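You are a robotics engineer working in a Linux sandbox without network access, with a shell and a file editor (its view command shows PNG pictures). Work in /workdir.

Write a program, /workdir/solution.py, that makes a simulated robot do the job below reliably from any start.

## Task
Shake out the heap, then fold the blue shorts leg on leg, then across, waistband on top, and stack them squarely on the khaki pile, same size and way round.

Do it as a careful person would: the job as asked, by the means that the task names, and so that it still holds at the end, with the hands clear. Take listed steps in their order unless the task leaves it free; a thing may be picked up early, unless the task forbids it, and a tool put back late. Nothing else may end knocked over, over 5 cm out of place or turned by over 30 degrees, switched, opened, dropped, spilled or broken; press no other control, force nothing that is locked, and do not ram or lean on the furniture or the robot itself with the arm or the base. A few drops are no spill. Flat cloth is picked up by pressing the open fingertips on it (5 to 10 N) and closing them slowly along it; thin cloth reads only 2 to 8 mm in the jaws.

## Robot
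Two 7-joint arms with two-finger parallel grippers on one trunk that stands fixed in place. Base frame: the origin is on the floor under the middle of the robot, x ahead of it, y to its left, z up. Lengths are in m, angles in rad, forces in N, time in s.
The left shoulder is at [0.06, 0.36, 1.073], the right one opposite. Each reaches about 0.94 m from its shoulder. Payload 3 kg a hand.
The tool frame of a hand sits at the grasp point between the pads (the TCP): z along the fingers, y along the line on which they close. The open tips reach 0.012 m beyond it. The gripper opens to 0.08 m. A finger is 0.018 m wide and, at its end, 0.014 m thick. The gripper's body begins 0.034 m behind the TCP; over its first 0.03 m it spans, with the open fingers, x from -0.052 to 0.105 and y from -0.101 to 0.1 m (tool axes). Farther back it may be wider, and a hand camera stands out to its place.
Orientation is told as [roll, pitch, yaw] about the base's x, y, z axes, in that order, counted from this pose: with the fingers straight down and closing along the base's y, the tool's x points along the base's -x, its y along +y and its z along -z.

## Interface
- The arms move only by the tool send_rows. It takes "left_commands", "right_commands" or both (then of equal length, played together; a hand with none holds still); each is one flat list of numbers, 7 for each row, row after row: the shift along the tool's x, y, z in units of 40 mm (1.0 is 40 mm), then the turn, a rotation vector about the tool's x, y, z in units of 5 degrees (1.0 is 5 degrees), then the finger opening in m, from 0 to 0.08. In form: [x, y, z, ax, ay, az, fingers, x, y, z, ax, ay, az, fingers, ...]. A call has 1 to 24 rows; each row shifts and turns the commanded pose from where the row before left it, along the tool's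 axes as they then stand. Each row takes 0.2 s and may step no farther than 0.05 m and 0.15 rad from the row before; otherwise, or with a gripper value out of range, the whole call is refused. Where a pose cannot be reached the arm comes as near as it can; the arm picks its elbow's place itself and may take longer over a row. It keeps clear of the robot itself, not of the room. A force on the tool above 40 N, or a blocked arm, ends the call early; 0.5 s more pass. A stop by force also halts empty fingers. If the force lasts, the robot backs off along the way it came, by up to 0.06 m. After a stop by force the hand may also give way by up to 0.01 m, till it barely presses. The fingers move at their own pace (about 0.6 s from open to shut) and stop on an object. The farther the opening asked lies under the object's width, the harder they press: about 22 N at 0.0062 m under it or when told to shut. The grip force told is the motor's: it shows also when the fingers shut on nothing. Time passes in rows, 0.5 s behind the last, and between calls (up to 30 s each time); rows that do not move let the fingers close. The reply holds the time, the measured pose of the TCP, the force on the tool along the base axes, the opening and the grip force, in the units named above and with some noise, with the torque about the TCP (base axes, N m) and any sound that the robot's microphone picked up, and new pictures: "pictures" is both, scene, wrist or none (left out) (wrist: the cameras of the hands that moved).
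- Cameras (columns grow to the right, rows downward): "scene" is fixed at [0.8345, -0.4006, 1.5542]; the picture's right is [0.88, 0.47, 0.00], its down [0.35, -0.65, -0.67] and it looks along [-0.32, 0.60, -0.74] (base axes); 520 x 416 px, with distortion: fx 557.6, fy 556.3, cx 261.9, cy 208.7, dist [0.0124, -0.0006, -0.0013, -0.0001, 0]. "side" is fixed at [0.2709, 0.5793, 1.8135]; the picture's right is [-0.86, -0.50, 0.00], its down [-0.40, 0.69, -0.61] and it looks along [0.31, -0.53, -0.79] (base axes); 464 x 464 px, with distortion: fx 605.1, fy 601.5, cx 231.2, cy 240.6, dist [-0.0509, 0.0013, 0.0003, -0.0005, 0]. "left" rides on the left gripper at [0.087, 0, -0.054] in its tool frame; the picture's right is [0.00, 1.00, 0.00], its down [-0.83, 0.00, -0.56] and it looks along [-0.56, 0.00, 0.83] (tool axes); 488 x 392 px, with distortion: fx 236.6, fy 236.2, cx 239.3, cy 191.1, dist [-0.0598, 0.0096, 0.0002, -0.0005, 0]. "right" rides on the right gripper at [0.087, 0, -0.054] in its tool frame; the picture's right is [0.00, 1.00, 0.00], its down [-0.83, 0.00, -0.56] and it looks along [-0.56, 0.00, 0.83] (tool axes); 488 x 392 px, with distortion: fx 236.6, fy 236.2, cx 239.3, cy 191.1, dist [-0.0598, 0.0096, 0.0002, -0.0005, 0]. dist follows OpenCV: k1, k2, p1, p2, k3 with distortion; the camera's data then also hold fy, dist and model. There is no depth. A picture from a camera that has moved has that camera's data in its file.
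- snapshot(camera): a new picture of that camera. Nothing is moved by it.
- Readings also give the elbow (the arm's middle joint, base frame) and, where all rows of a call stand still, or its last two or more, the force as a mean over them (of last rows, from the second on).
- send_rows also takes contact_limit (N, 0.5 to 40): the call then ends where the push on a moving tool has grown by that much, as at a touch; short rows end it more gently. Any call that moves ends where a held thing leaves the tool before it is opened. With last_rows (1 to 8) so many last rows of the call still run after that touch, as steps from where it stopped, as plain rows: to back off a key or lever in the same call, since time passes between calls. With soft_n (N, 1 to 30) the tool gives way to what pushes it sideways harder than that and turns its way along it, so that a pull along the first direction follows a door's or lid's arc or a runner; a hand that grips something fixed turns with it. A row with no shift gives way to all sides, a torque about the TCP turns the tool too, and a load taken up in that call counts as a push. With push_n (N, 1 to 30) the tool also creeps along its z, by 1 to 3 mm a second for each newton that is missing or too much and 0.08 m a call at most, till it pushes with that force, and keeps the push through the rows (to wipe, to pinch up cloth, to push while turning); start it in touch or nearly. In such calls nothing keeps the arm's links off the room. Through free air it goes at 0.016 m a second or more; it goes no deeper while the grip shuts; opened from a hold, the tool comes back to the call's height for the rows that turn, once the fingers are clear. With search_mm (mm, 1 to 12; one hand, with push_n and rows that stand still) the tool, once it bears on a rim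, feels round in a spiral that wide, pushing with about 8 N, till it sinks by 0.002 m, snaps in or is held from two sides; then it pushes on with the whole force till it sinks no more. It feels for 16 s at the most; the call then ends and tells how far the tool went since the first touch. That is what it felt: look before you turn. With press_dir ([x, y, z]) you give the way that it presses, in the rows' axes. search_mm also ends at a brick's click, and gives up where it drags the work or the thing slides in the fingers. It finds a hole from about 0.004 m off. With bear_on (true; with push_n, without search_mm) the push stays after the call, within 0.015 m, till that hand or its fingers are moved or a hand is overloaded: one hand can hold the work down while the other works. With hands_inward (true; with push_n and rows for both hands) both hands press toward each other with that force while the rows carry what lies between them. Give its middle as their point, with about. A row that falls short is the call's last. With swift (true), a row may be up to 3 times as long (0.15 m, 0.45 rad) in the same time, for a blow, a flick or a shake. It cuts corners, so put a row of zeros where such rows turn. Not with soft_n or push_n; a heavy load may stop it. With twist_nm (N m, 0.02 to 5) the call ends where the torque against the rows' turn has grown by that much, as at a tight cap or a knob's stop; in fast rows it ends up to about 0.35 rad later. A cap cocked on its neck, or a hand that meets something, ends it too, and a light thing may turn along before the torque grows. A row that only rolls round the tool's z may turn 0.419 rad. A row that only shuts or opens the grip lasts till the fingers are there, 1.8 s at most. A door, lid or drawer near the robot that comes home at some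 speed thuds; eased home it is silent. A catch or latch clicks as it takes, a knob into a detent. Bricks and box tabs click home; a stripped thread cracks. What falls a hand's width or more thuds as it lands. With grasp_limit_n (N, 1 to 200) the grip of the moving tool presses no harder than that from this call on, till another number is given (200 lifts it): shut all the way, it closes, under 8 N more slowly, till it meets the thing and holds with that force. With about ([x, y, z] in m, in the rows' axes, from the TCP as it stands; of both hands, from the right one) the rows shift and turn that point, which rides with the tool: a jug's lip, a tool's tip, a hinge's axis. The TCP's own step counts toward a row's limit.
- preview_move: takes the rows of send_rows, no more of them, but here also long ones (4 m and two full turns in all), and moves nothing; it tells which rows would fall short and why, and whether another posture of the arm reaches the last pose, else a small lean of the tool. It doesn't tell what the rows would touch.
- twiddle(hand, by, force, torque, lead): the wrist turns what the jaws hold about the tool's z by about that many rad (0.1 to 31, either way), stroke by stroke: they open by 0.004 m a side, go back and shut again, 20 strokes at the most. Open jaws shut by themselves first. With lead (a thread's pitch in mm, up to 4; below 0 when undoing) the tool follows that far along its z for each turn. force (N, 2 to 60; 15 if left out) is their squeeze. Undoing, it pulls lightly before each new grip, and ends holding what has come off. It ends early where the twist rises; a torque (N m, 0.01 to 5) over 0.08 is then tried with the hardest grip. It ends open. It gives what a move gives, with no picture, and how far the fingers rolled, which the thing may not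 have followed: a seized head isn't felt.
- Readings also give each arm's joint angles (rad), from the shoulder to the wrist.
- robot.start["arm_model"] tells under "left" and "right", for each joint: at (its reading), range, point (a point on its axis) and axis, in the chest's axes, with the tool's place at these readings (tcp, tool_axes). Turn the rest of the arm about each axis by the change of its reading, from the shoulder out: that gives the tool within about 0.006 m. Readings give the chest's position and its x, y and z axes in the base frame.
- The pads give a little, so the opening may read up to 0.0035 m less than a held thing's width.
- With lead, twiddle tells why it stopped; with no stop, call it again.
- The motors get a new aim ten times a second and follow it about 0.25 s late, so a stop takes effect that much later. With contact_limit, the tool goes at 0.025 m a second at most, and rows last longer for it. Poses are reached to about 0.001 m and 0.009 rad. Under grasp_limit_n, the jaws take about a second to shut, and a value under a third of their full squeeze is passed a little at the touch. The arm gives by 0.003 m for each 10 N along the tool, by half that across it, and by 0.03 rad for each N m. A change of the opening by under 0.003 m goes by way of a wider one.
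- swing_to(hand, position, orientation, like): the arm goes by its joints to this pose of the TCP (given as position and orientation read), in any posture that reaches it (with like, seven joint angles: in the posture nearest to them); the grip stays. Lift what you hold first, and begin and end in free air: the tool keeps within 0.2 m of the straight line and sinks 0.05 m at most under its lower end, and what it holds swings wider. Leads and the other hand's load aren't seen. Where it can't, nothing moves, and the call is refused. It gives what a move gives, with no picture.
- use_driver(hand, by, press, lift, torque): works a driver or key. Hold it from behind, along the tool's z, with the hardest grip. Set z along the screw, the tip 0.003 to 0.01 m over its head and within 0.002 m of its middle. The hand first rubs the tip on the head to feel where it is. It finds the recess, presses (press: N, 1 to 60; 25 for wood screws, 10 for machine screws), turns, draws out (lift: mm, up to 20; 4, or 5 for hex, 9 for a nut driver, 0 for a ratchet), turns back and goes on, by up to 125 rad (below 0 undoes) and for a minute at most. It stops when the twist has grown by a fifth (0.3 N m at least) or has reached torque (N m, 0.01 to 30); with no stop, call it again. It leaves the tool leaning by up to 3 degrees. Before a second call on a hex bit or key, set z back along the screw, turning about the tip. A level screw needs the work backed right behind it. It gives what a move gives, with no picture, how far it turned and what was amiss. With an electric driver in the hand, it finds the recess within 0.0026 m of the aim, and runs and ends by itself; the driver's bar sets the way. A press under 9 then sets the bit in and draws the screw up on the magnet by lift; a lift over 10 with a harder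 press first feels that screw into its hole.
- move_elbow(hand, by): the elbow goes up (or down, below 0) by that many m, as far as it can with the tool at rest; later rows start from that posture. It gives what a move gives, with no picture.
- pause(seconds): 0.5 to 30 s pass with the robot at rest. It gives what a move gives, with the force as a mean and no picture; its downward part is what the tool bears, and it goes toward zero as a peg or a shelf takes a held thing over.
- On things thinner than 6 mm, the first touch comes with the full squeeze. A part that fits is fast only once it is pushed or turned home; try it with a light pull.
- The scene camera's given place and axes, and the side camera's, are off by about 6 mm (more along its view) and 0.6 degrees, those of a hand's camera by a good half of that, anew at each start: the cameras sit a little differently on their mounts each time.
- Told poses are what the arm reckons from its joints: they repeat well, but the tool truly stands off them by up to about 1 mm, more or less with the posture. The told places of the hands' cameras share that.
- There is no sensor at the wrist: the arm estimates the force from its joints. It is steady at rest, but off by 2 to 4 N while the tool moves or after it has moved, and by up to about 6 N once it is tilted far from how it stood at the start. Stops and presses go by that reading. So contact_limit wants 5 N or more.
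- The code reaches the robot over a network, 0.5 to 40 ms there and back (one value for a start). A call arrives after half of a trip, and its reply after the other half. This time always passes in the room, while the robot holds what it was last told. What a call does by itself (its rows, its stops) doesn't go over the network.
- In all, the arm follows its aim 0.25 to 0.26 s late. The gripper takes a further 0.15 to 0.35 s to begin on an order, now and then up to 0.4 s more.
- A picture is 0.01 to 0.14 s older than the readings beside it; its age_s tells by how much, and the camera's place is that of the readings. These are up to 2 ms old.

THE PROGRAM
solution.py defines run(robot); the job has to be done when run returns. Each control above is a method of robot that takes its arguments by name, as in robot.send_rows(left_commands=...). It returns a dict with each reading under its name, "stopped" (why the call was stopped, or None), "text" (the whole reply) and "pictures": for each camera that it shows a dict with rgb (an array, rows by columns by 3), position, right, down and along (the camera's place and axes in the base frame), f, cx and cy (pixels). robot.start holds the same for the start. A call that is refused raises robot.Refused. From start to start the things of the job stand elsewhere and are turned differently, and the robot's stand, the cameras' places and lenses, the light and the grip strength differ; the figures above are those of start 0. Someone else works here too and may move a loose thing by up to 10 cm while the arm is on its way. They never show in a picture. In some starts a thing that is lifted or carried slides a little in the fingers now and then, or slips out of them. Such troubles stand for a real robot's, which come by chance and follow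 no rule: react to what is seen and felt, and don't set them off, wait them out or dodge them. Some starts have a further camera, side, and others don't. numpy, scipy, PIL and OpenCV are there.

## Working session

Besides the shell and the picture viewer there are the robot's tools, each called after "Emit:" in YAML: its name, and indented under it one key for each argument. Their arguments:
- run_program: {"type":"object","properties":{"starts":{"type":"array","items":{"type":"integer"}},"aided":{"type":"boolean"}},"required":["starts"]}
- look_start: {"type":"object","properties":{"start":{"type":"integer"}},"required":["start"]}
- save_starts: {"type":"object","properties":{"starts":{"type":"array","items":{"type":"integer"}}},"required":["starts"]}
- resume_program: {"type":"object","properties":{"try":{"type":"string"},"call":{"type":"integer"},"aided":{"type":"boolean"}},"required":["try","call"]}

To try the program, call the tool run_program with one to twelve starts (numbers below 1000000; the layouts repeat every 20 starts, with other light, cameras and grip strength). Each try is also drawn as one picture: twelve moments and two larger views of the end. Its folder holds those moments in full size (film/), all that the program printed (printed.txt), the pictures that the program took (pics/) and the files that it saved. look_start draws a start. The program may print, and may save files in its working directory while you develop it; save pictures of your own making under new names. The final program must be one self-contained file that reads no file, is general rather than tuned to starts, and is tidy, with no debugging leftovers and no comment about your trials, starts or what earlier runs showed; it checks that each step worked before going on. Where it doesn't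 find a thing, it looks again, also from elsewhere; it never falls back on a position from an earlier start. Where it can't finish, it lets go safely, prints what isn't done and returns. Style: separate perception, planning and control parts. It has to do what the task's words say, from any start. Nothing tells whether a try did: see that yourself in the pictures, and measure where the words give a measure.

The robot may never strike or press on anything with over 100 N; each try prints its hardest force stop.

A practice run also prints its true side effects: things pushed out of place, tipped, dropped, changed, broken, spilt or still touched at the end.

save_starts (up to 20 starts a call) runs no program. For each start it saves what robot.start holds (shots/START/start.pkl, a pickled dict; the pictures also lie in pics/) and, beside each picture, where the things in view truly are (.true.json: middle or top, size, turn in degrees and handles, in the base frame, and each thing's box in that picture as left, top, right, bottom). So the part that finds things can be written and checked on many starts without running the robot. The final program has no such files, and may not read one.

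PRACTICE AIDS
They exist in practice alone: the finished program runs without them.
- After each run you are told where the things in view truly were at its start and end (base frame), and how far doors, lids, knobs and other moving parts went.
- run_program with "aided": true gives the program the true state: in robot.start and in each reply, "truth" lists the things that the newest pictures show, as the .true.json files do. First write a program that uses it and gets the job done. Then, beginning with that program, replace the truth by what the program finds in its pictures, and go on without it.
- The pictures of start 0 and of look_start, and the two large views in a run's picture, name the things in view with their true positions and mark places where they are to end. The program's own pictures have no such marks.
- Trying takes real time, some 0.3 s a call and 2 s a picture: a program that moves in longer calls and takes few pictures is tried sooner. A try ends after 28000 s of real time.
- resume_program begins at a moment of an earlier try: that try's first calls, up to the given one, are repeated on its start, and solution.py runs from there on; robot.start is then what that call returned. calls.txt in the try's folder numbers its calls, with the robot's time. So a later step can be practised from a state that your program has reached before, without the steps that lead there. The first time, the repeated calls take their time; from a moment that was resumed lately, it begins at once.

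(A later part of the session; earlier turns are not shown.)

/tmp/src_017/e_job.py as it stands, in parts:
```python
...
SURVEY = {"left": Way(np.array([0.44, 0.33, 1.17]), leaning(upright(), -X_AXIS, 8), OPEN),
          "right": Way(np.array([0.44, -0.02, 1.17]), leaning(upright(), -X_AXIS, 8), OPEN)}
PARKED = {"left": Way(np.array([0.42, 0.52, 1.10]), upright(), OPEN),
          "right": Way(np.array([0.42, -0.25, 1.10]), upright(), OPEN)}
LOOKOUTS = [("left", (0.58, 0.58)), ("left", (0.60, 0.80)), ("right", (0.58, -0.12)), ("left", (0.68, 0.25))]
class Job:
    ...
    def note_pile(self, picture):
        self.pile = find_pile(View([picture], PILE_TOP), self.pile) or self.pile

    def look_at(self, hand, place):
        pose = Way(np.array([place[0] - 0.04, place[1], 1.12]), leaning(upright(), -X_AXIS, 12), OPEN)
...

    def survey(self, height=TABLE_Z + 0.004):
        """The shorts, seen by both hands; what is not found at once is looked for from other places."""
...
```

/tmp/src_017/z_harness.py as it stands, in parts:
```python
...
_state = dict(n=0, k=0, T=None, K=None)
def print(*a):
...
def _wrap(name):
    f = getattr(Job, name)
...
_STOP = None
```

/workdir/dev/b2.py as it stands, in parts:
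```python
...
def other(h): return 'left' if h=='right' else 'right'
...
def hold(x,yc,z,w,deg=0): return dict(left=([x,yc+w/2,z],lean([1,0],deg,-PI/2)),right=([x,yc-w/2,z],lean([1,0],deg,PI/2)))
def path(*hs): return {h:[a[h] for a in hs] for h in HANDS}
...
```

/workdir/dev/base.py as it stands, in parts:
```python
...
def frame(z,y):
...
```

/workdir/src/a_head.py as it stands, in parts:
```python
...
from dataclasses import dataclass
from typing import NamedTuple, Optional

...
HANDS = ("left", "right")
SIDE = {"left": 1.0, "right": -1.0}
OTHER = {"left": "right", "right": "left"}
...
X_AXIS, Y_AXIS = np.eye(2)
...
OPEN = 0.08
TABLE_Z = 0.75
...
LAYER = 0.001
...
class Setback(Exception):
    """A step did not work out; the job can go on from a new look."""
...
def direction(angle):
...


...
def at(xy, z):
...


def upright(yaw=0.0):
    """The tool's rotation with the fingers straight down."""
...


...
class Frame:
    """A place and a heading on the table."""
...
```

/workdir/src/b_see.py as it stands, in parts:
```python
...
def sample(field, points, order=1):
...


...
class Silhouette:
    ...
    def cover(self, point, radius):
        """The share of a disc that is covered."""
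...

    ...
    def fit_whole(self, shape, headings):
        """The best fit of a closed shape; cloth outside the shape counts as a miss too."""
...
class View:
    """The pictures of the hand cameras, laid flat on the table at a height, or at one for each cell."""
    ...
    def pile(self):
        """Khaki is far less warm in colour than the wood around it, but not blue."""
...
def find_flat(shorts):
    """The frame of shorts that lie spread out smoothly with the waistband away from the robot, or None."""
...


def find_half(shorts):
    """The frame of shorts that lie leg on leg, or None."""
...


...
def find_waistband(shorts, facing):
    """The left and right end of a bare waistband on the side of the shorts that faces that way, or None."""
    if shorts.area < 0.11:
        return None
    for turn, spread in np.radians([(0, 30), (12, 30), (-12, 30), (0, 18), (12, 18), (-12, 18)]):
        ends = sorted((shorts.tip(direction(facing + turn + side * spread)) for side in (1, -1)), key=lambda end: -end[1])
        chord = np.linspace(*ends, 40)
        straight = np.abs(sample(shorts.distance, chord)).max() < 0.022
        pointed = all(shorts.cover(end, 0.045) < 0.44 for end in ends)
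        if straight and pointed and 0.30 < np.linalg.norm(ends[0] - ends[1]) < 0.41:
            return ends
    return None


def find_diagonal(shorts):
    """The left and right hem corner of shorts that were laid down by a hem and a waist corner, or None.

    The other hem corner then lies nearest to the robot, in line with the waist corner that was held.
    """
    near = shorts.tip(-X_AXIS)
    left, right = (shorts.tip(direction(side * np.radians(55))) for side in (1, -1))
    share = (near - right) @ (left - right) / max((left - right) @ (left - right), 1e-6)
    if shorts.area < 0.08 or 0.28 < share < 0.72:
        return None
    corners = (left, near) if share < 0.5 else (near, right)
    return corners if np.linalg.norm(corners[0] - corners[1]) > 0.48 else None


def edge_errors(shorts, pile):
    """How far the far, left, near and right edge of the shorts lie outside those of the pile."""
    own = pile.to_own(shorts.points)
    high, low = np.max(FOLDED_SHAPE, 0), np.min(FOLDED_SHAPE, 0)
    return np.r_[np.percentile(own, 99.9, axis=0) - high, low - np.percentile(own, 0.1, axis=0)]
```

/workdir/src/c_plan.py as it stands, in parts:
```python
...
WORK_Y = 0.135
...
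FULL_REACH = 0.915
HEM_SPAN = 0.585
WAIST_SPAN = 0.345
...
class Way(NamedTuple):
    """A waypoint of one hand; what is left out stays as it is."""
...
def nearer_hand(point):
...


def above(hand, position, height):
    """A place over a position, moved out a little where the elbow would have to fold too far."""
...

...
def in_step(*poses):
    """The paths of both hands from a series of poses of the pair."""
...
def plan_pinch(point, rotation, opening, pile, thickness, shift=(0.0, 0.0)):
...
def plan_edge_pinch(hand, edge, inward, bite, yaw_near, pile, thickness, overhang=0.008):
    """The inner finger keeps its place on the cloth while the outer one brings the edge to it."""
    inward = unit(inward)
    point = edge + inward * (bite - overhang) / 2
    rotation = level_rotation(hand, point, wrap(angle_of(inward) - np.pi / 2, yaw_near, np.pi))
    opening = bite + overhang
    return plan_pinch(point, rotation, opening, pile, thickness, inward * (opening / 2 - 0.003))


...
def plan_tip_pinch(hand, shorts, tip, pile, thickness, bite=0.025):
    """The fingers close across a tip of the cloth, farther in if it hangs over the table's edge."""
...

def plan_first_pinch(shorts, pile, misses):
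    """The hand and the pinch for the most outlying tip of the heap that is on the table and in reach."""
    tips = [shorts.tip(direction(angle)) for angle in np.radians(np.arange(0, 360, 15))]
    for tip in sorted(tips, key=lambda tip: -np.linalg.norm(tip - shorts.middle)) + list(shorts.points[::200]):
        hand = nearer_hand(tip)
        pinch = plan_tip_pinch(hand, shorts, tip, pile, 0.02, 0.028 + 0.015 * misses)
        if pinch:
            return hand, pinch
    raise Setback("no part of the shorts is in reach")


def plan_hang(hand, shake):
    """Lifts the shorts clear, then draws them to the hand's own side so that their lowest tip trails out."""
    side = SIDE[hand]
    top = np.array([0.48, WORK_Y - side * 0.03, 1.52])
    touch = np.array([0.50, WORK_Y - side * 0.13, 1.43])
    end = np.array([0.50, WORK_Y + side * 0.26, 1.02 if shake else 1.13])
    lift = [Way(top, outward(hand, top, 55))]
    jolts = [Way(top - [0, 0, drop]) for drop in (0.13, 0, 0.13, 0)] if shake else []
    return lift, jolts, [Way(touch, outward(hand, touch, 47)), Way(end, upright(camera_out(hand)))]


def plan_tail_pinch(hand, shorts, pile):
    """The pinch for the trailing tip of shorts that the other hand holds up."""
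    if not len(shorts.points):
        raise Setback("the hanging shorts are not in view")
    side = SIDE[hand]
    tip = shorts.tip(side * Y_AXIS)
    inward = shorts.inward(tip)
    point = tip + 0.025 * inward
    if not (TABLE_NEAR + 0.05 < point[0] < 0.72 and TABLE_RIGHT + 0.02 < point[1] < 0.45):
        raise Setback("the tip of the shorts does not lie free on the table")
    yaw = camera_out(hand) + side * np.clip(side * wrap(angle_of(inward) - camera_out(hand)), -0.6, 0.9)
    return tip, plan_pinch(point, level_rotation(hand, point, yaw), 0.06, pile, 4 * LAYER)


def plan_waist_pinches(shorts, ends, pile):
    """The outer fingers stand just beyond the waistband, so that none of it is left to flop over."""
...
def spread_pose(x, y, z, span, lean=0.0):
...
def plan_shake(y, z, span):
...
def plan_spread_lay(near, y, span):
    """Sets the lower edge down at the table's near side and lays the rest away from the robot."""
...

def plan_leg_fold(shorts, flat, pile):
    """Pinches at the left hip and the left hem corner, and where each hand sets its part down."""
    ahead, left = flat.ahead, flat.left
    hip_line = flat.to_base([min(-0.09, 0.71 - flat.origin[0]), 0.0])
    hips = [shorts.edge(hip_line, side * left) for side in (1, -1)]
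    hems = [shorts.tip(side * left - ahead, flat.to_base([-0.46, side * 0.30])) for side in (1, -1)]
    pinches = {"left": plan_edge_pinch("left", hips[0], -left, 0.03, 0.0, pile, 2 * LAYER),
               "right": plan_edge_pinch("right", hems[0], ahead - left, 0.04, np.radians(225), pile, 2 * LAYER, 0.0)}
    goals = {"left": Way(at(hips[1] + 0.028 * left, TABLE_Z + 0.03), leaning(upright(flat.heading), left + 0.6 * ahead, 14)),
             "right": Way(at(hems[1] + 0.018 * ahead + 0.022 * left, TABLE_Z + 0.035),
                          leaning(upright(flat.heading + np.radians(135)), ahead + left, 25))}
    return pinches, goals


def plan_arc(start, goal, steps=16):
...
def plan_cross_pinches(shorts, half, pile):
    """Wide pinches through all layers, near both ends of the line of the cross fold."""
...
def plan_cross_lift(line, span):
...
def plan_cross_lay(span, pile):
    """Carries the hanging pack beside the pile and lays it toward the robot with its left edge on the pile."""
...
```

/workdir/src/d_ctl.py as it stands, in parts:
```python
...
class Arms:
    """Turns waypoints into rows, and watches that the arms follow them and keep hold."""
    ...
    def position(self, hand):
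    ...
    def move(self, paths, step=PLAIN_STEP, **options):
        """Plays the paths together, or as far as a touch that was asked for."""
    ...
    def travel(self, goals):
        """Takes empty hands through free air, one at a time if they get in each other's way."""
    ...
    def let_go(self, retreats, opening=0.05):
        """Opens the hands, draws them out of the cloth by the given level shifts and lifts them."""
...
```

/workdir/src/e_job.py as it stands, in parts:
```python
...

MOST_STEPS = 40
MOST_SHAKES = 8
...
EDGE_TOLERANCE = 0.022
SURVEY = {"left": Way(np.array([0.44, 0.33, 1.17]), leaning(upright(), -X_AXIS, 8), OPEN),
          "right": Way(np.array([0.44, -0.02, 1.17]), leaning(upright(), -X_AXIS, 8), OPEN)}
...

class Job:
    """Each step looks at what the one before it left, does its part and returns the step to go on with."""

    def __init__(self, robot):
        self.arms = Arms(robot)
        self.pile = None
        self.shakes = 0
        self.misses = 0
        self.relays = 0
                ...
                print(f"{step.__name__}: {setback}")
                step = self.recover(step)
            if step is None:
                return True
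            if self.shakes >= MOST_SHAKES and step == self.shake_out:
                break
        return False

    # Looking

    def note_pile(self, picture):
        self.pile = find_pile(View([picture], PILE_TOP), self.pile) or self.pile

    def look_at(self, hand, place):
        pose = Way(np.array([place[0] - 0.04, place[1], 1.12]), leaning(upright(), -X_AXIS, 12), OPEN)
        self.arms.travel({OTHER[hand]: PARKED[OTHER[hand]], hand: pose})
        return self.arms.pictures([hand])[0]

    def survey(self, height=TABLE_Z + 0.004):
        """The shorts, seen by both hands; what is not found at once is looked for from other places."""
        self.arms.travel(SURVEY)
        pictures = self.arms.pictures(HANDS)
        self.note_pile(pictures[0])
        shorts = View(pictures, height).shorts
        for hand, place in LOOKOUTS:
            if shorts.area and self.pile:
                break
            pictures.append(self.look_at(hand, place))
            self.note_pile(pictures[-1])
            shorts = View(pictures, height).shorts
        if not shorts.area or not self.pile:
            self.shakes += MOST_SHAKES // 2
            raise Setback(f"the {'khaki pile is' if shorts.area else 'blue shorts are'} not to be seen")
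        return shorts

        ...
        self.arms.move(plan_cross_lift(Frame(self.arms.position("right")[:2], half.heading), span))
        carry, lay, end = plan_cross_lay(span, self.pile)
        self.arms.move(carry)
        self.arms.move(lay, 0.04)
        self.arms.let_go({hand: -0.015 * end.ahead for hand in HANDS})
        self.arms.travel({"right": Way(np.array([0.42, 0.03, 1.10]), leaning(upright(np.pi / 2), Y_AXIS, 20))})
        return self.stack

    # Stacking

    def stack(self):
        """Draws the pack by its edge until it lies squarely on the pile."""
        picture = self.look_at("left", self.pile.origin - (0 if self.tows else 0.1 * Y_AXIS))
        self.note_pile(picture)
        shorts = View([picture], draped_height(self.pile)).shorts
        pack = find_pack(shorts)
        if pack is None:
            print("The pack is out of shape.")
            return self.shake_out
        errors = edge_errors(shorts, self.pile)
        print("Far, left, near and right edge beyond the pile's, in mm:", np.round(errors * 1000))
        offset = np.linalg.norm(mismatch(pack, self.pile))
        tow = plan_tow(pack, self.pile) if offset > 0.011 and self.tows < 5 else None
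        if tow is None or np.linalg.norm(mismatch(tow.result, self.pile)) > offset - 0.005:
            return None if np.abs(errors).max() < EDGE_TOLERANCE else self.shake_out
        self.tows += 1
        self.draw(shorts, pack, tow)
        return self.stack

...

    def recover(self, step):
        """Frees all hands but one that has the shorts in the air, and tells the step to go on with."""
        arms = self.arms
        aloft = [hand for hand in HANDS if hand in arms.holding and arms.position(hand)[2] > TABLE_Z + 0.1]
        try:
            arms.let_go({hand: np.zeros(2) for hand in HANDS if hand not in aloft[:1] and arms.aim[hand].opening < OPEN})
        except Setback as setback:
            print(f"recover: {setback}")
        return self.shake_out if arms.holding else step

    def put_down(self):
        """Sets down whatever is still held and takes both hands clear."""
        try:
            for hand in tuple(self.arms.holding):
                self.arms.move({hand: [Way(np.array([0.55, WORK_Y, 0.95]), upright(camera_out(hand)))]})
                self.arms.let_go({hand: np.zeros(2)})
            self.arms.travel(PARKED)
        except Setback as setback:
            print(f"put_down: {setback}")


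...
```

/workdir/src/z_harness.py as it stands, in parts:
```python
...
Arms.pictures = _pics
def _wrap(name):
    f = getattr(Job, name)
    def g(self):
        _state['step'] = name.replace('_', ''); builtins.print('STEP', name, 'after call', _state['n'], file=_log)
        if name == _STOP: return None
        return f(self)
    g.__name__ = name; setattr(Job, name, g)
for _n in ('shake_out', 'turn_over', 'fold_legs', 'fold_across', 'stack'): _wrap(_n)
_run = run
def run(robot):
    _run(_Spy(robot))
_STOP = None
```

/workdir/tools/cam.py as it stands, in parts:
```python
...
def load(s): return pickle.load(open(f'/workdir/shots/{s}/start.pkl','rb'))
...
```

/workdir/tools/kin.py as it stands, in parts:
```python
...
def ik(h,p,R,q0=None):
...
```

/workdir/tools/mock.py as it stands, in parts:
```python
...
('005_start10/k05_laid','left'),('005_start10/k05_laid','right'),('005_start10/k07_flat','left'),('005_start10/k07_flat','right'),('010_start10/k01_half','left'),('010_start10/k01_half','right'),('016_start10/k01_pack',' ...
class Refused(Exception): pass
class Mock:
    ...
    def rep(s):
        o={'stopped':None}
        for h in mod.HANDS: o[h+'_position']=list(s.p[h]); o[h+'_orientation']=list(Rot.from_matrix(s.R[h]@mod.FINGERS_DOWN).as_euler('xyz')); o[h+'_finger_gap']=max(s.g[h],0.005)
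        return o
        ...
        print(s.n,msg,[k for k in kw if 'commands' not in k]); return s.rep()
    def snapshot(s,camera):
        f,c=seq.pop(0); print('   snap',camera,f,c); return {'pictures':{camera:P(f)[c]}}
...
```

```bash
cd /workdir; python - <<'E'
def sub(f,a,b,cnt=1):
    s=open(f).read(); assert a in s,(f,a); open(f,'w').write(s.replace(a,b,cnt))
def between(f,a,b,new):
    s=open(f).read(); i=s.index(a); j=s.index(b,i); open(f,'w').write(s[:i]+new+s[j:])
B,C,D,J='src/b_see.py','src/c_plan.py','src/d_ctl.py','src/e_job.py'
sub('src/a_head.py','from typing','from enum import IntEnum\nfrom typing')
between(C,'def plan_first_pinch(','def plan_hang','''def plan_first_pinch(shorts, pile, misses, corner=None):
    """The hand and the pinch for a known corner, or else for the most outlying tip that can be reached."""
    tips = sorted((shorts.tip(direction(angle)) for angle in np.radians(np.arange(0, 360, 15))),
                  key=lambda tip: -np.linalg.norm(tip - shorts.middle))
    options = [] if corner is None else [(corner, 0.025)]
    options += [(tip, 0.035 + 0.015 * misses) for tip in tips] + [(point, 0.0) for point in shorts.points[::200]]
    for tip, bite in options:
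        hand = nearer_hand(tip)
        pinch = plan_tip_pinch(hand, shorts, tip, pile, 0.02, bite)
        if pinch:
            return hand, pinch
    raise Setback("no part of the shorts is in reach")


''')
sub(C,'1.02 if shake else 1.13]','LOW_HANG if shake else HIGH_HANG]')
sub(C,'HEM_SPAN =','LOW_HANG, HIGH_HANG = 1.02, 1.13\nHEM_SPAN =')
sub(C,'''    if not len(shorts.points):
        raise Setback("the hanging shorts are not in view")
''','')
sub(C,'    return tip, plan_pinch(point','    return plan_pinch(point')
between(J,'MOST_STEPS','SURVEY =','''TIME_LIMIT = 1500.0
MOST_STEPS = 120
HEM_TAIL = 0.42
LONGEST_TAIL = 0.48
EDGE_TOLERANCE = 0.022
''')
between(J,'class Job:','    # Looking','''class Stage(IntEnum):
    """The state that the last step has set out to bring the shorts into."""
    HEAP, LAID, FLAT, HALF, PACK = range(5)


class Lost(Exception):
    """A thing is not to be seen from anywhere."""


class Job:
    """Each step checks what the one before it left, does its part and returns the step to go on with."""

    def __init__(self, robot):
        self.arms = Arms(robot)
        self.pile = None
        self.stage = Stage.HEAP
        self.misses = 0
        self.relays = 0
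        self.tows = 0

    def run(self):
        step = self.assess
        for _ in range(MOST_STEPS):
            try:
                step = step()
            except Setback as setback:
                print(f"Setback: {setback}.")
                step = self.recover()
            except Lost as lost:
                print(f"Giving up: {lost}.")
                break
            if step is None:
                return True
            if self.arms.reading["clock"] > TIME_LIMIT and self.stage < Stage.PACK:
                break
        return False

    def assess(self):
        """Takes the shorts on from the state that they are seen to be in."""
        shorts = self.survey()
        if self.stage >= Stage.HALF and (half := find_half(shorts)):
            return self.fold_across(shorts, half)
        if self.stage >= Stage.FLAT and (flat := find_flat(shorts)) and is_in_reach(flat):
            return self.fold_legs(shorts, flat)
        if self.stage >= Stage.LAID and self.relays < 5:
            if ends := find_waistband(shorts, 0.0) or find_waistband(shorts, np.pi):
                return self.spread_by_waistband(shorts, ends)
            if self.stage == Stage.LAID and (corners := find_diagonal(shorts)):
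                return self.spread_by_hems(shorts, corners)
        return self.pick_up(shorts)

''')
between(J,'    def survey(','    # Stacking','''    def survey(self):
        """The shorts, seen by both hands; what is not found at once is looked for from other places."""
        self.arms.travel(SURVEY)
        pictures = self.arms.pictures(HANDS)
        self.note_pile(pictures[0])
        shorts = View(pictures).shorts
        for hand, place in LOOKOUTS:
            if shorts.area and self.pile:
                break
            pictures.append(self.look_at(hand, place))
            self.note_pile(pictures[-1])
            shorts = View(pictures).shorts
        if not shorts.area or not self.pile:
            raise Lost(f"the {'khaki pile is' if shorts.area else 'blue shorts are'} not to be seen")
        return shorts

    def look_at_tail(self, holder):
        """The trailing shorts, and how far out their tip lies from under the hand that holds them."""
        shorts = View(self.arms.pictures([OTHER[holder]])).shorts
        if not shorts.area:
            raise Setback("the hanging shorts are not in view")
        return shorts, abs(shorts.tip(-SIDE[holder] * Y_AXIS)[1] - self.arms.position(holder)[1])

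    # Shaking out

    def pick_up(self, shorts):
        """Shorts that were laid down by two tips have a corner nearest to the robot, which is the best hold."""
        corner = shorts.tip(-X_AXIS) if self.stage == Stage.LAID and self.relays < 5 else None
        hand, pinch = plan_first_pinch(shorts, self.pile, self.misses % 3, corner)
        self.stage = Stage.HEAP
        self.relays = 0 if corner is None else self.relays + 1
        self.misses += 1
        self.arms.travel({OTHER[hand]: PARKED[OTHER[hand]], hand: Way(above(hand, pinch.position, 0.14), pinch.rotation)})
        self.arms.pinch({hand: pinch})
        return self.shake_out(by_corner=corner is not None)

    def shake_out(self, by_corner=False):
        """Hands the shorts over by their lowest tip until they hang by two far corners, and lays them down."""
        holder, = self.arms.holding
        self.stage = Stage.HEAP
        for handover in range(4):
            picker = OTHER[holder]
            shorts, tail = self.hang(holder, shake=handover == 0 and not by_corner)
            self.arms.pinch({picker: plan_tail_pinch(picker, shorts, self.pile)})
            if by_corner or handover == 3 or (tail > HEM_TAIL and self.arms.position(holder)[2] > LOW_HANG + 0.05):
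                break
            self.hand_over(holder, picker)
            holder = picker
        self.misses = 0
        return self.lay_by_tips()

    def hang(self, holder, shake):
        """Lets the shorts hang from one hand, trails them on the table and looks at them with the other."""
        picker = OTHER[holder]
        lift, jolts, trail = plan_hang(holder, shake)
        here = self.arms.position(holder)
        rise = Way(at([np.clip(here[0], 0.42, 0.58), here[1]], max(here[2], 1.0)))
        self.arms.move({holder: [rise] + lift, picker: [PARKED[picker]]}, 0.09)
        if jolts:
            self.arms.move({holder: jolts}, 0.14)
        lookout = Way(np.array([0.42, WORK_Y + SIDE[picker] * 0.23, 1.05]))
        self.arms.move({holder: trail, picker: [Way(), lookout]}, 0.07)
        shorts, tail = self.look_at_tail(holder)
        if tail > LONGEST_TAIL:
            here = self.arms.position(holder)
            self.arms.move({holder: [Way(at(here, max(HIGH_HANG, here[2] + 0.05)))]})
            shorts, tail = self.look_at_tail(holder)
        return shorts, tail

    def hand_over(self, holder, picker):
        """The hands come nearer to each other while one rises, so that the cloth is never pulled taut."""
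        self.arms.move({picker: [Way(self.arms.position(picker) + [0, 0, 0.2])],
                        holder: [Way(at(self.arms.position(holder)[:2] - SIDE[holder] * 0.03 * Y_AXIS, 1.0))]}, 0.08)
        self.arms.holding.discard(holder)
        self.arms.move({holder: [Way(opening=OPEN), Way(), Way(self.arms.position(holder) + [0, 0, 0.08])]})

    def spread_by_hems(self, shorts, corners):
        pinches = {hand: plan_tip_pinch(hand, shorts, corner, self.pile, 3 * LAYER) for hand, corner in zip(HANDS, corners)}
        if None in pinches.values():
            return self.pick_up(shorts)
        self.relays += 1
        self.arms.pinch(pinches)
        return self.lay_by_tips()

    def lay_by_tips(self):
        span = min(self.arms.span(), HEM_SPAN)
        self.arms.move(in_step(spread_pose(0.42, WORK_Y + 0.03, 1.27, span - 0.02)), 0.08)
        self.stage = Stage.LAID
        return self.shake_and_lay(0.32, WORK_Y + 0.03, span)

    def spread_by_waistband(self, shorts, ends):
        self.stage = Stage.FLAT
        self.relays += 1
        self.arms.pinch(plan_waist_pinches(shorts, ends, self.pile))
        span = min(self.arms.span(), WAIST_SPAN - 0.04)
        self.arms.move({hand: [Way(above(hand, self.arms.position(hand), 0.12))] for hand in HANDS}, 0.08)
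        self.arms.move(in_step(spread_pose(0.42, WORK_Y, 1.27, span)), 0.08)
        self.arms.move(in_step(spread_pose(0.42, WORK_Y, 1.27, WAIST_SPAN)), contact_limit=5)
        return self.shake_and_lay(0.30, WORK_Y + 0.005, max(span, self.arms.span() - 0.008))

    def shake_and_lay(self, near, y, span):
        self.arms.move(plan_shake(y, 1.27, span), 0.14)
        self.arms.move(plan_spread_lay(near, y, span))
        self.arms.let_go({hand: 0.012 * X_AXIS for hand in HANDS})
        return self.assess

    # Folding

    def fold_legs(self, shorts, flat):
        self.stage = Stage.HALF
        pinches, goals = plan_leg_fold(shorts, flat, self.pile)
        self.arms.travel({"left": Way(at(pinches["left"].position, 0.98) - [0.04, 0, 0], upright()),
                          "right": Way(np.array([0.37, 0.20, 0.98]), upright(2.2))})
        self.arms.pinch(pinches)
        self.arms.move({hand: plan_arc(self.arms.aim[hand], goals[hand]) for hand in HANDS}, 0.08)
        self.arms.let_go({"left": -0.025 * flat.left, "right": -0.02 * (flat.left + flat.ahead)}, 0.035)
        return self.assess

    def fold_across(self, shorts, half):
        pinches = plan_cross_pinches(shorts, half, self.pile)
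        self.arms.travel({hand: Way(at(pinch.position, 1.0) + [-0.03, SIDE[hand] * 0.04, 0], pinch.rotation)
                          for hand, pinch in pinches.items()})
        self.arms.pinch(pinches, push=9)
        span = self.arms.span()
        self.arms.move(plan_cross_lift(Frame(self.arms.position("right")[:2], half.heading), span))
        self.stage, self.tows = Stage.PACK, 0
        carry, lay, end = plan_cross_lay(span, self.pile)
        self.arms.move(carry)
        self.arms.move(lay, 0.04)
        self.arms.let_go({hand: -0.012 * end.ahead for hand in HANDS})
        self.arms.move({hand: [Way(at(self.arms.position(hand)[:2] + [0.05, SIDE[hand] * 0.06], 0.98))] for hand in HANDS}, 0.08)
        return self.stack

''')
sub(J,'''            print("The pack is out of shape.")
            return self.shake_out
''','''            return self.start_over("The pack is out of shape.")
''')
sub(J,'''            return None if np.abs(errors).max() < EDGE_TOLERANCE else self.shake_out
''','''            return None if np.abs(errors).max() < EDGE_TOLERANCE else self.start_over("The pack does not match the pile.")
''')
between(J,'    def recover(','    def put_down','''    def start_over(self, reason):
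        print(reason)
        self.stage = Stage.HALF
        return self.assess

    def recover(self):
        """Frees all hands but one that has the shorts in the air, and tells the step to go on with."""
        arms = self.arms
        aloft = [hand for hand in HANDS if hand in arms.holding and arms.position(hand)[2] > TABLE_Z + 0.1]
        with suppress(Setback):
            arms.let_go({hand: np.zeros(2) for hand in HANDS if hand not in aloft[:1] and arms.aim[hand].opening < OPEN})
        if arms.holding:
            return self.shake_out
        return self.stack if self.stage == Stage.PACK else self.assess

''')
sub(J,'print(f"put_down: {setback}")','print(f"Setback: {setback}.")')
sub(C,'def plan_leg_fold(','''def is_in_reach(flat):
    return abs(flat.heading) < np.radians(10) and np.abs(flat.origin - [0.80, WORK_Y]).max() < 0.04


def plan_leg_fold(''')
H='src/z_harness.py'
between(H,'def _wrap(','_run = run','''def _wrap(name):
    f = getattr(Job, name)
    def g(self, *a, **k):
        _state['step'] = name.replace('_', '') + (self.stage.name if name == 'assess' else ''); builtins.print('STEP', name, 'after call', _state['n'], 't', self.arms.reading['clock'], file=_log)
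        if name != 'assess': builtins.print('step', name, round(self.arms.reading['clock']))
        if _STOP(name, self): raise Lost('dev stop')
        return f(self, *a, **k)
    g.__name__ = name; setattr(Job, name, g)
for _n in ('assess', 'pick_up', 'shake_out', 'spread_by_hems', 'spread_by_waistband', 'fold_legs', 'fold_across', 'stack'): _wrap(_n)
_jrun = Job.run
def _jr(self):
    if self.arms.reading['clock'] > 1 and _RESUME: _RESUME(self)
    return _jrun(self)
Job.run = _jr
_RESUME = None
''')
sub(H,'_STOP = None','_STOP = lambda name, job: False')
E
tools/mk.sh pure; cat > tools/cls.py <<'E'
import sys,glob,pickle,numpy as np
sys.path.insert(0,'/workdir')
import types; s=types.ModuleType('sol'); sys.modules['sol']=s
exec(''.join(open(f'/workdir/src/{n}.py').read() for n in('a_head','b_see','c_plan','d_ctl','e_job')),s.__dict__)
if __name__=='__main__':
  for f in [f for a in sys.argv[1:] for f in sorted(glob.glob('/workdir/runs/'+a))]:
    d=pickle.load(open(f,'rb')); sh=s.View(list(d['pics'].values())).shorts
    T=np.array(d['truth']['own_corners'])[:,:2] if d['truth'] else None
    def who(ps):
        if ps is None: return None
        return [f"{np.linalg.norm(T-p,axis=1).argmin()}:{np.linalg.norm(T-p,axis=1).min()*100:.0f}" if T is not None else p.round(2).tolist() for p in ps]
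    fl=sh.fit_whole(s.FLAT_SHAPE,[0.0]) if sh.area>0.16 else None; hf=sh.fit_whole(s.HALF_SHAPE,[0.0]) if 0.085<sh.area<0.135 else None
    print(f[14:-4],f'A{sh.area:.3f}','far',who(s.find_waistband(sh,0)),'near',who(s.find_waistband(sh,np.pi)),'diag',who(s.find_diagonal(sh)),'tip',who([sh.tip(-s.X_AXIS)]),
      *(f'{n} {x.typical*1000:.1f}/{x.worst*1000:.0f} {x.frame.origin.round(3)} {np.degrees(x.frame.heading):.0f}' for n,x in (('flat',fl),('half',hf)) if x and x.typical<0.02))
E
python tools/cls.py '017*/k*turnover.pkl' '005*/k*laid.pkl' '017*/k*foldlegs.pkl' '017*/k*foldacross.pkl'
```

```text
1087 ../solution.py
017_start20/k06_turnover A0.182 far None near ['2:1', '3:0'] diag None tip ['2:12']
017_start20/k18_turnover A0.184 far None near ['2:1', '3:0'] diag None tip ['2:17']
017_start21/k04_turnover A0.121 far None near None diag None tip ['2:1'] half 18.9/213 [0.692 0.516] 46
017_start21/k09_turnover A0.137 far None near None diag None tip ['2:1']
017_start22/k04_turnover A0.170 far None near ['2:0', '3:0'] diag None tip ['2:1']
017_start23/k04_turnover A0.136 far None near None diag ['1:2', '0:1'] tip ['0:1']
017_start23/k10_turnover A0.154 far None near ['2:1', '3:0'] diag None tip ['2:1']
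017_start24/k05_turnover A0.113 far None near None diag None tip ['2:1']
017_start25/k05_turnover A0.161 far None near ['2:1', '3:1'] diag None tip ['3:2']
017_start25/k06_turnover A0.157 far None near ['2:0', '3:1'] diag None tip ['3:3']
017_start26/k06_turnover A0.129 far None near None diag None tip ['2:18']
017_start26/k12_turnover A0.125 far None near None diag ['1:0', '0:1'] tip ['1:0']
017_start27/k06_turnover A0.154 far None near ['2:1', '3:0'] diag ['1:7', '3:1'] tip ['3:1']
017_start27/k12_turnover A0.095 far None near None diag None tip ['3:1']
017_start28/k04_turnover A0.134 far None near None diag ['1:0', '0:1'] tip ['0:1']
017_start28/k09_turnover A0.137 far None near None diag ['1:1', '0:1'] tip ['0:1']
017_start29/k04_turnover A0.184 far None near ['2:1', '3:0'] diag ['2:6', '0:2'] tip ['2:6']
005_start0/k05_laid A0.143 far None near None diag None tip ['0:1']
005_start0/k07_laid A0.186 far None near None diag None tip ['1:3']
005_start1/k05_laid A0.168 far None near ['3:0', '2:1'] diag None tip ['3:5']
005_start10/k05_laid A0.163 far None near ['3:0', '2:1'] diag None tip ['3:7']
005_start11/k05_laid A0.148 far None near None diag None tip ['0:1']
005_start11/k07_laid A0.193 far None near None diag None tip ['1:9']
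005_start13/k05_laid A0.138 far None near None diag None tip ['0:1']
005_start13/k07_laid A0.164 far None near None diag None tip ['1:7']
005_start15/k05_laid A0.071 far None near None diag None tip ['0:9']
005_start15/k07_laid A0.083 far None near None diag None tip ['2:1']
005_start2/k05_laid A0.069 far None near None diag None tip ['3:13']
005_start3/k05_laid A0.131 far None near ['3:1', '2:1'] diag None tip ['2:6'] half 18.3/143 [0.595 0.501] 74Traceback (most recent call last):
  File "/workdir/tools/cls.py", line 13, in <module>
    print(f[14:-4],f'A{sh.area:.3f}','far',who(s.find_waistband(sh,0)),'near',who(s.find_waistband(sh,np.pi)),'diag',who(s.find_diagonal(sh)),'tip',who([sh.tip(-s.X_AXIS)]),
                                                                                                                         ~~~~~~~~~~~~~~~^^^^
  File "<string>", line 333, in find_diagonal
  File "<string>", line 191, in tip
sol.Setback: a corner of the shorts is not where their outline puts it
```

```bash
cd /workdir; python tools/kv.py 4 400 '005_start0/k05_laid.pkl' '005_start11/k05_laid.pkl' '005_start13/k05_laid.pkl' '017_start26/k06*'; python - <<'E'
import sys; sys.path.insert(0,'/workdir/tools')
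from cls import *
for f in ['005_start0/k05_laid','005_start11/k05_laid','005_start13/k05_laid','017_start26/k06_turnover','017_start23/k04_turnover','017_start27/k12_turnover','017_start24/k05_turnover']:
    d=pickle.load(open(f'/workdir/runs/{f}.pkl','rb')); sh=s.View(list(d['pics'].values())).shorts
    near=sh.tip(-s.X_AXIS); l,r=(sh.tip(s.direction(k*np.radians(55))) for k in (1,-1))
    print(f,list(d['pics']),near,l,r,(near-r)@(l-r)/((l-r)@(l-r)))
    if '26' in f:
      for turn, spread in np.radians([(0, 30), (12, 30), (-12, 30), (0, 18), (12, 18), (-12, 18)]):
        ends = [sh.tip(s.direction(np.pi + turn + side * spread)) for side in (1, -1)]
        print(np.abs(s.sample(sh.distance,np.linspace(*ends,40))).max(),[sh.cover(e,0.045) for e in ends],np.linalg.norm(ends[0]-ends[1]))
E
```

```text
005_start0/k05_laid ['scene', 'right', 'left'] [0.354 0.346] [0.774 0.514] [ 0.746 -0.136] 0.7142344147191955
005_start11/k05_laid ['scene', 'right', 'left'] [0.354 0.33 ] [0.788 0.516] [ 0.784 -0.146] 0.7150823711951809
005_start13/k05_laid ['scene', 'right', 'left'] [0.368 0.306] [0.77  0.536] [ 0.762 -0.14 ] 0.6527743742342026
017_start26/k06_turnover ['left', 'right'] [0.47  0.152] [0.788 0.388] [ 0.782 -0.078] 0.48486132085896344
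0.024963832 [np.float64(0.30494873046743404), np.float64(0.3181526961165394)] 0.3522044860588803
0.023673696 [np.float64(0.28860096347330355), np.float64(0.3502194698357954)] 0.34828149534535996
0.023527337 [np.float64(0.3741123600579861), np.float64(0.3162664153095244)] 0.34205262752974136
0.022128208 [np.float64(0.3741123600579861), np.float64(0.3502194698357954)] 0.3341496670655232
0.01610155 [np.float64(0.30494873046743404), np.float64(0.5042657357420249)] 0.2770415131347647
0.008743591 [np.float64(0.5243860643501855), np.float64(0.3181526961165394)] 0.21046614929722068
017_start23/k04_turnover ['left', 'right'] [ 0.372 -0.064] [0.788 0.466] [ 0.764 -0.148] 0.11168201031856179
017_start27/k12_turnover ['left', 'right'] [0.534 0.084] [0.774 0.476] [ 0.788 -0.144] 0.37680059074977384
017_start24/k05_turnover ['left', 'right'] [0.446 0.124] [0.754 0.46 ] [ 0.794 -0.144] 0.47976070913933905
```

View /workdir/view/a.png

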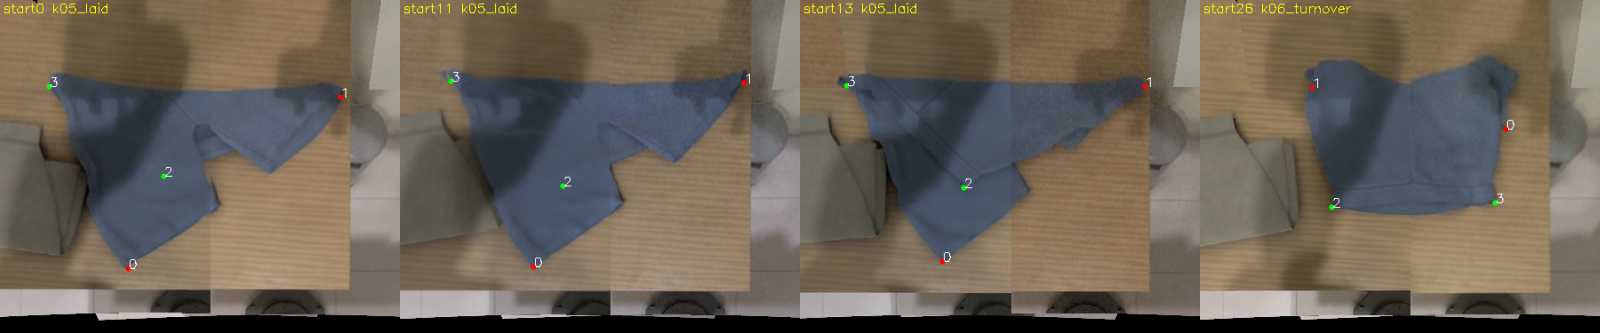

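```bash
cd /workdir; python - <<'E'
def sub(f,a,b,cnt=1):
    s=open(f).read(); assert a in s,(f,a); open(f,'w').write(s.replace(a,b,cnt))
def between(f,a,b,new):
    s=open(f).read(); i=s.index(a); j=s.index(b,i); open(f,'w').write(s[:i]+new+s[j:])
B='src/b_see.py'
between(B,'def find_diagonal','def edge_errors','''def find_diagonal(shorts):
    """The left and right hem corner of shorts that were laid down by a hem and a waist corner, or None.

    The free hem corner then lies nearest to the robot, more than a side seam's length from the held one.
    """
    near = shorts.tip(-X_AXIS)
    left, right = (shorts.tip(direction(side * np.radians(55))) for side in (1, -1))
    corners = max((left, near), (near, right), key=lambda pair: np.linalg.norm(pair[0] - pair[1]))
    return corners if shorts.area > 0.08 and np.linalg.norm(corners[0] - corners[1]) > 0.53 else None


''')
sub(B,'.max() < 0.022','.max() < 0.028')
sub('tools/cls.py',".shorts\n",".shorts\n    if not sh.area: continue\n")
E
python tools/cls.py '017*/k*turnover.pkl' '005*/k05*laid.pkl' '017*/k*foldlegs.pkl' '017*/k*foldacross.pkl'
```

```text
017_start20/k06_turnover A0.182 far None near ['2:1', '3:0'] diag ['2:12', '0:1'] tip ['2:12']
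017_start20/k18_turnover A0.184 far None near ['2:1', '3:0'] diag ['2:17', '0:1'] tip ['2:17']
017_start21/k04_turnover A0.121 far None near None diag None tip ['2:1'] half 18.9/213 [0.692 0.516] 46
017_start21/k09_turnover A0.137 far None near None diag None tip ['2:1']
017_start22/k04_turnover A0.170 far None near ['2:0', '3:0'] diag ['2:1', '0:6'] tip ['2:1']
017_start23/k04_turnover A0.136 far None near None diag ['1:2', '0:1'] tip ['0:1']
017_start23/k10_turnover A0.154 far None near ['2:1', '3:0'] diag ['2:1', '0:9'] tip ['2:1']
017_start24/k05_turnover A0.113 far None near None diag None tip ['2:1']
017_start25/k05_turnover A0.161 far None near ['2:1', '3:1'] diag ['1:8', '3:2'] tip ['3:2']
017_start25/k06_turnover A0.157 far None near ['2:0', '3:1'] diag ['1:7', '3:3'] tip ['3:3']
017_start26/k06_turnover A0.129 far None near ['2:1', '3:1'] diag None tip ['2:18']
017_start26/k12_turnover A0.125 far None near None diag ['1:0', '0:1'] tip ['1:0']
017_start27/k06_turnover A0.154 far None near ['2:1', '3:0'] diag ['1:7', '3:1'] tip ['3:1']
017_start27/k12_turnover A0.095 far None near None diag None tip ['3:1']
017_start28/k04_turnover A0.134 far None near None diag ['1:0', '0:1'] tip ['0:1']
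017_start28/k09_turnover A0.137 far None near None diag ['1:1', '0:1'] tip ['0:1']
017_start29/k04_turnover A0.184 far None near ['2:1', '3:0'] diag ['2:6', '0:2'] tip ['2:6']
005_start0/k05_laid A0.143 far None near None diag ['0:1', '1:2'] tip ['0:1']
005_start1/k05_laid A0.168 far None near ['3:0', '2:1'] diag ['3:5', '1:2'] tip ['3:5']
005_start10/k05_laid A0.163 far None near ['3:0', '2:1'] diag ['3:7', '1:2'] tip ['3:7']
005_start11/k05_laid A0.148 far None near None diag ['0:1', '1:2'] tip ['0:1']
005_start13/k05_laid A0.138 far None near None diag ['0:1', '1:1'] tip ['0:1']
005_start15/k05_laid A0.071 far None near None diag None tip ['0:9']
005_start2/k05_laid A0.069 far None near None diag None tip ['3:13']
005_start3/k05_laid A0.131 far None near ['3:1', '2:1'] diag None tip ['2:6'] half 18.3/143 [0.595 0.501] 74
017_start20/k07_foldlegs A0.221 far ['2:1', '3:1'] near None diag ['2:1', '0:0'] tip ['0:0'] flat 3.9/22 [0.792 0.139] -4
017_start20/k08_foldlegs A0.218 far ['2:1', '3:2'] near None diag ['2:1', '0:1'] tip ['0:1'] flat 4.7/22 [0.794 0.137] -4
017_start20/k09_foldlegs A0.218 far ['2:1', '3:1'] near None diag ['2:1', '0:1'] tip ['0:1'] flat 4.9/26 [0.795 0.135] -4
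017_start20/k10_foldlegs A0.214 far ['2:1', '3:1'] near None diag ['2:1', '0:1'] tip ['0:1'] flat 6.3/36 [0.796 0.133] -5
017_start20/k11_foldlegs A0.202 far ['2:1', '3:2'] near None diag ['1:1', '3:2'] tip ['1:1'] flat 15.3/69 [0.79  0.136] -2
017_start20/k12_foldlegs A0.201 far ['2:1', '3:2'] near None diag ['1:1', '3:1'] tip ['1:1'] flat 15.2/68 [0.801 0.14 ] -1
017_start20/k19_foldlegs A0.222 far ['2:1', '3:1'] near None diag ['1:6', '3:1'] tip ['1:6'] flat 4.3/12 [0.809 0.141] 3
017_start22/k05_foldlegs A0.140 far None near None diag None tip ['1:25']
017_start23/k11_foldlegs A0.202 far ['2:1', '3:3'] near None diag ['1:1', '3:3'] tip ['1:1'] flat 11.0/44 [0.798 0.139] 2
017_start23/k12_foldlegs A0.207 far ['2:1', '3:2'] near None diag ['2:1', '0:1'] tip ['0:1'] flat 9.4/70 [0.798 0.133] -2
017_start23/k13_foldlegs A0.222 far ['2:1', '3:2'] near None diag ['1:4', '3:2'] tip ['1:4'] flat 3.2/19 [0.786 0.146] 2
017_start23/k16_foldlegs A0.075 far None near None diag None tip ['1:20']
017_start25/k07_foldlegs A0.213 far ['2:1', '3:1'] near None diag ['1:1', '3:1'] tip ['1:1'] flat 6.4/24 [0.793 0.131] 1
017_start25/k10_foldlegs A0.076 far None near None diag None tip ['1:21']
017_start27/k07_foldlegs A0.217 far ['2:1', '3:0'] near None diag ['1:1', '3:0'] tip ['1:1'] flat 4.8/22 [0.781 0.146] 5
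017_start27/k08_foldlegs A0.110 far None near None diag None tip ['0:23'] half 3.9/15 [0.775 0.145] 6
017_start29/k05_foldlegs A0.219 far ['2:5', '3:6'] near None diag ['1:2', '3:4'] tip ['1:2'] flat 4.9/34 [0.803 0.14 ] 2
017_start29/k06_foldlegs A0.215 far None near None diag ['1:3', '3:3'] tip ['1:3'] flat 5.3/41 [0.81  0.141] 2
017_start23/k14_foldacross A0.114 far None near None diag None tip ['1:19'] half 3.6/16 [0.793 0.135] -0
017_start23/k15_foldacross A0.075 far None near None diag None tip ['1:20']
017_start25/k08_foldacross A0.114 far None near None diag None tip ['1:14'] half 2.1/12 [0.785 0.144] 1
017_start25/k09_foldacross A0.076 far None near None diag None tip ['1:20']
```

```bash
cd /workdir; python - <<'E'
s=open('tools/mock.py').read()
i=s.index('seq=['); j=s.index('class Refused')
s=s[:i]+'''def both(f): return [(f,'left'),(f,'right')]
seq=both('017_start28/k01_shakeout')+[('017_start28/k02_shakeout','left'),('017_start28/k03_shakeout','right')]+both('017_start21/k04_turnover')+[('017_start28/k07_shakeout','left')]+both('017_start28/k04_turnover')+both('005_start0/k05_laid')+both('017_start29/k04_turnover')+both('017_start20/k19_foldlegs')+both('017_start27/k08_foldlegs')+[('016_start10/k01_pack','left'),('012_start10/k01_end','left'),('012_start10/k01_end','left')]
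'''+s[j:]
s=s.replace("o={'stopped':None}","o={'stopped':None,'clock':0}").replace("o[h+'_finger_gap']=","o[h+'_joint angles']=list(s.q[h]) if s.q[h] is not None else [0]*7; o[h+'_finger_gap']=")
s=s.replace("    def snapshot","""    def swing_to(s,hand,position,orientation,like):
        s.p[hand]=np.array(position); s.R[hand]=Rot.from_euler('xyz',orientation).as_matrix()@mod.FINGERS_DOWN; s.q[hand]=kin.ik(hand,s.p[hand],s.R[hand],like)[0]; print('swing',hand,s.q[hand].round(2)); return s.rep()
    def snapshot""")
open('tools/mock.py','w').write(s)
E
time python tools/mock.py 2>&1 | cut -c1-200
```

```text
1  l5 [0.44 0.33 1.17] g0.080 r5 [ 0.44 -0.02  1.17] g0.080 []
   snap left 017_start28/k01_shakeout left
   snap right 017_start28/k01_shakeout right
2  l5 [0.42 0.52 1.1 ] g0.080 r5 [0.532 0.024 0.924] g0.080 []
3  r4 [0.532 0.024 0.784] g0.060 []
4  r1 [0.532 0.024 0.764] g0.060 ['contact_limit']
5  r8 [0.532 0.024 0.764] g0.000 ['push_n']
6  l10 [0.42 0.52 1.1 ] g0.080 r10 [0.48  0.165 1.522] g0.000 []
7  r4 [0.48  0.165 1.522] g0.000 []
8  l11 [0.42  0.365 1.05 ] g0.080 r11 [ 0.5   -0.125  1.022] g0.000 []
   snap left 017_start28/k02_shakeout left
9  l10 [0.53  0.194 0.768] g0.060 []
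10  l8 [0.53  0.194 0.768] g0.000 ['push_n']
11  l3 [0.53  0.194 0.968] g0.000 r3 [ 0.5   -0.095  1.002] g0.000 []
12  r4 [ 0.5   -0.095  1.082] g0.080 []
13  l12 [0.48  0.105 1.522] g0.000 r12 [ 0.42  -0.25   1.102] g0.080 []
14  l10 [0.5   0.395 1.132] g0.000 r10 [ 0.42  -0.095  1.052] g0.080 []
   snap right 017_start28/k03_shakeout right
15  r9 [ 0.474 -0.015  0.77 ] g0.060 []
16  r8 [ 0.474 -0.015  0.77 ] g0.000 ['push_n']
17  l7 [0.42  0.429 1.272] g0.000 r7 [ 0.42  -0.099  1.272] g0.000 []
18  l5 [0.42  0.439 1.272] g0.000 r5 [ 0.42  -0.109  1.272] g0.000 []
19  l19 [0.78  0.439 0.777] g0.000 r19 [ 0.78  -0.109  0.777] g0.000 []
20  l5 [0.792 0.439 0.885] g0.080 r5 [ 0.792 -0.109  0.885] g0.080 []
21  l7 [0.44  0.33  1.172] g0.080 r7 [ 0.44  -0.02   1.172] g0.080 []
   snap left 017_start21/k04_turnover left
   snap right 017_start21/k04_turnover right
22  l12 [0.442 0.16  0.926] g0.080 r12 [ 0.42  -0.25   1.102] g0.080 []
23  l4 [0.442 0.16  0.786] g0.060 []
24  l1 [0.442 0.16  0.766] g0.060 ['contact_limit']
25  l8 [0.442 0.16  0.766] g0.000 ['push_n']
26  l9 [0.48  0.105 1.522] g0.000 r9 [ 0.42  -0.25   1.102] g0.080 []
27  l10 [0.5   0.395 1.132] g0.000 r10 [ 0.42  -0.095  1.052] g0.080 []
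   snap right 017_start28/k07_shakeout left
28  l2 [0.5   0.395 1.182] g0.000 []
   snap right 017_start28/k04_turnover left
Setback: the tip of the shorts does not lie free on the table.
29  l7 [0.48  0.105 1.522] g0.000 r7 [ 0.42  -0.25   1.102] g0.080 []
30  l4 [0.48  0.105 1.522] g0.000 []
31  l11 [0.5   0.395 1.022] g0.000 r11 [ 0.42  -0.095  1.052] g0.080 []
   snap right 017_start28/k04_turnover right
32  l3 [0.5   0.395 1.132] g0.000 []
   snap right 005_start0/k05_laid left
Setback: the tip of the shorts does not lie free on the table.
33  l8 [0.48  0.105 1.522] g0.000 r8 [ 0.42  -0.25   1.102] g0.080 []
34  l4 [0.48  0.105 1.522] g0.000 []
35  l11 [0.5   0.395 1.022] g0.000 r11 [ 0.42  -0.095  1.052] g0.080 []
   snap right 005_start0/k05_laid right
36  l3 [0.5   0.395 1.132] g0.000 []
   snap right 017_start29/k04_turnover left
Setback: the tip of the shorts does not lie free on the table.
37  l8 [0.48  0.105 1.522] g0.000 r8 [ 0.42  -0.25   1.102] g0.080 []
38  l4 [0.48  0.105 1.522] g0.000 []
39  l11 [0.5   0.395 1.022] g0.000 r11 [ 0.42  -0.095  1.052] g0.080 []
   snap right 017_start29/k04_turnover right
40  l3 [0.5   0.395 1.132] g0.000 []
   snap right 017_start20/k19_foldlegs left
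Setback: the tip of the shorts does not lie free on the table.
41  l8 [0.48  0.105 1.522] g0.000 r8 [ 0.42  -0.25   1.102] g0.080 []
42  l4 [0.48  0.105 1.522] g0.000 []
43  l11 [0.5   0.395 1.022] g0.000 r11 [ 0.42  -0.095  1.052] g0.080 []
   snap right 017_start20/k19_foldlegs right
44  l3 [0.5   0.395 1.132] g0.000 []
   snap right 017_start27/k08_foldlegs left
Setback: the tip of the shorts does not lie free on the table.
45  l8 [0.48  0.105 1.522] g0.000 r8 [ 0.42  -0.25   1.102] g0.080 []
46  l4 [0.48  0.105 1.522] g0.000 []
47  l11 [0.5   0.395 1.022] g0.000 r11 [ 0.42  -0.095  1.052] g0.080 []
   snap right 017_start27/k08_foldlegs right
48  l3 [0.5   0.395 1.132] g0.000 []
   snap right 016_start10/k01_pack left
49  r8 [0.445 0.229 0.77 ] g0.060 []
50  r8 [0.445 0.229 0.77 ] g0.000 ['push_n']
51  l3 [0.5   0.365 1.002] g0.000 r3 [0.445 0.229 0.97 ] g0.000 []
52  l4 [0.5   0.365 1.082] g0.080 []
53  l12 [0.42  0.52  1.102] g0.080 r12 [0.48  0.165 1.522] g0.000 []
54  l10 [0.42  0.365 1.052] g0.080 r10 [ 0.5   -0.125  1.132] g0.000 []
   snap left 012_start10/k01_end left
55  r2 [ 0.5   -0.125  1.182] g0.000 []
   snap left 012_start10/k01_end left
Setback: the tip of the shorts does not lie free on the table.
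56  l7 [0.42  0.52  1.102] g0.080 r7 [0.48  0.165 1.522] g0.000 []
57  r4 [0.48  0.165 1.522] g0.000 []
58  l11 [0.42  0.365 1.052] g0.080 r11 [ 0.5   -0.125  1.022] g0.000 []
Traceback (most recent call last):
  File "/workdir/tools/mock.py", line 33, in <module>
    mod.run(Mock())
    ~~~~~~~^^^^^^^^
  File "sol", line 1081, in run
  File "sol", line 849, in run
  File "sol", line 928, in shake_out
  File "sol", line 948, in hang
  File "sol", line 904, in look_at_tail
  File "sol", line 721, in pictures
  File "/workdir/tools/mock.py", line 32, in snapshot
    f,c=seq.pop(0); print('   snap',camera,f,c); return {'pictures':{camera:P(f)[c]}}
        ~~~~~~~^^^
IndexError: pop from empty list
real	0m9.477s
user	0m9.491s
sys	0m0.288s
```

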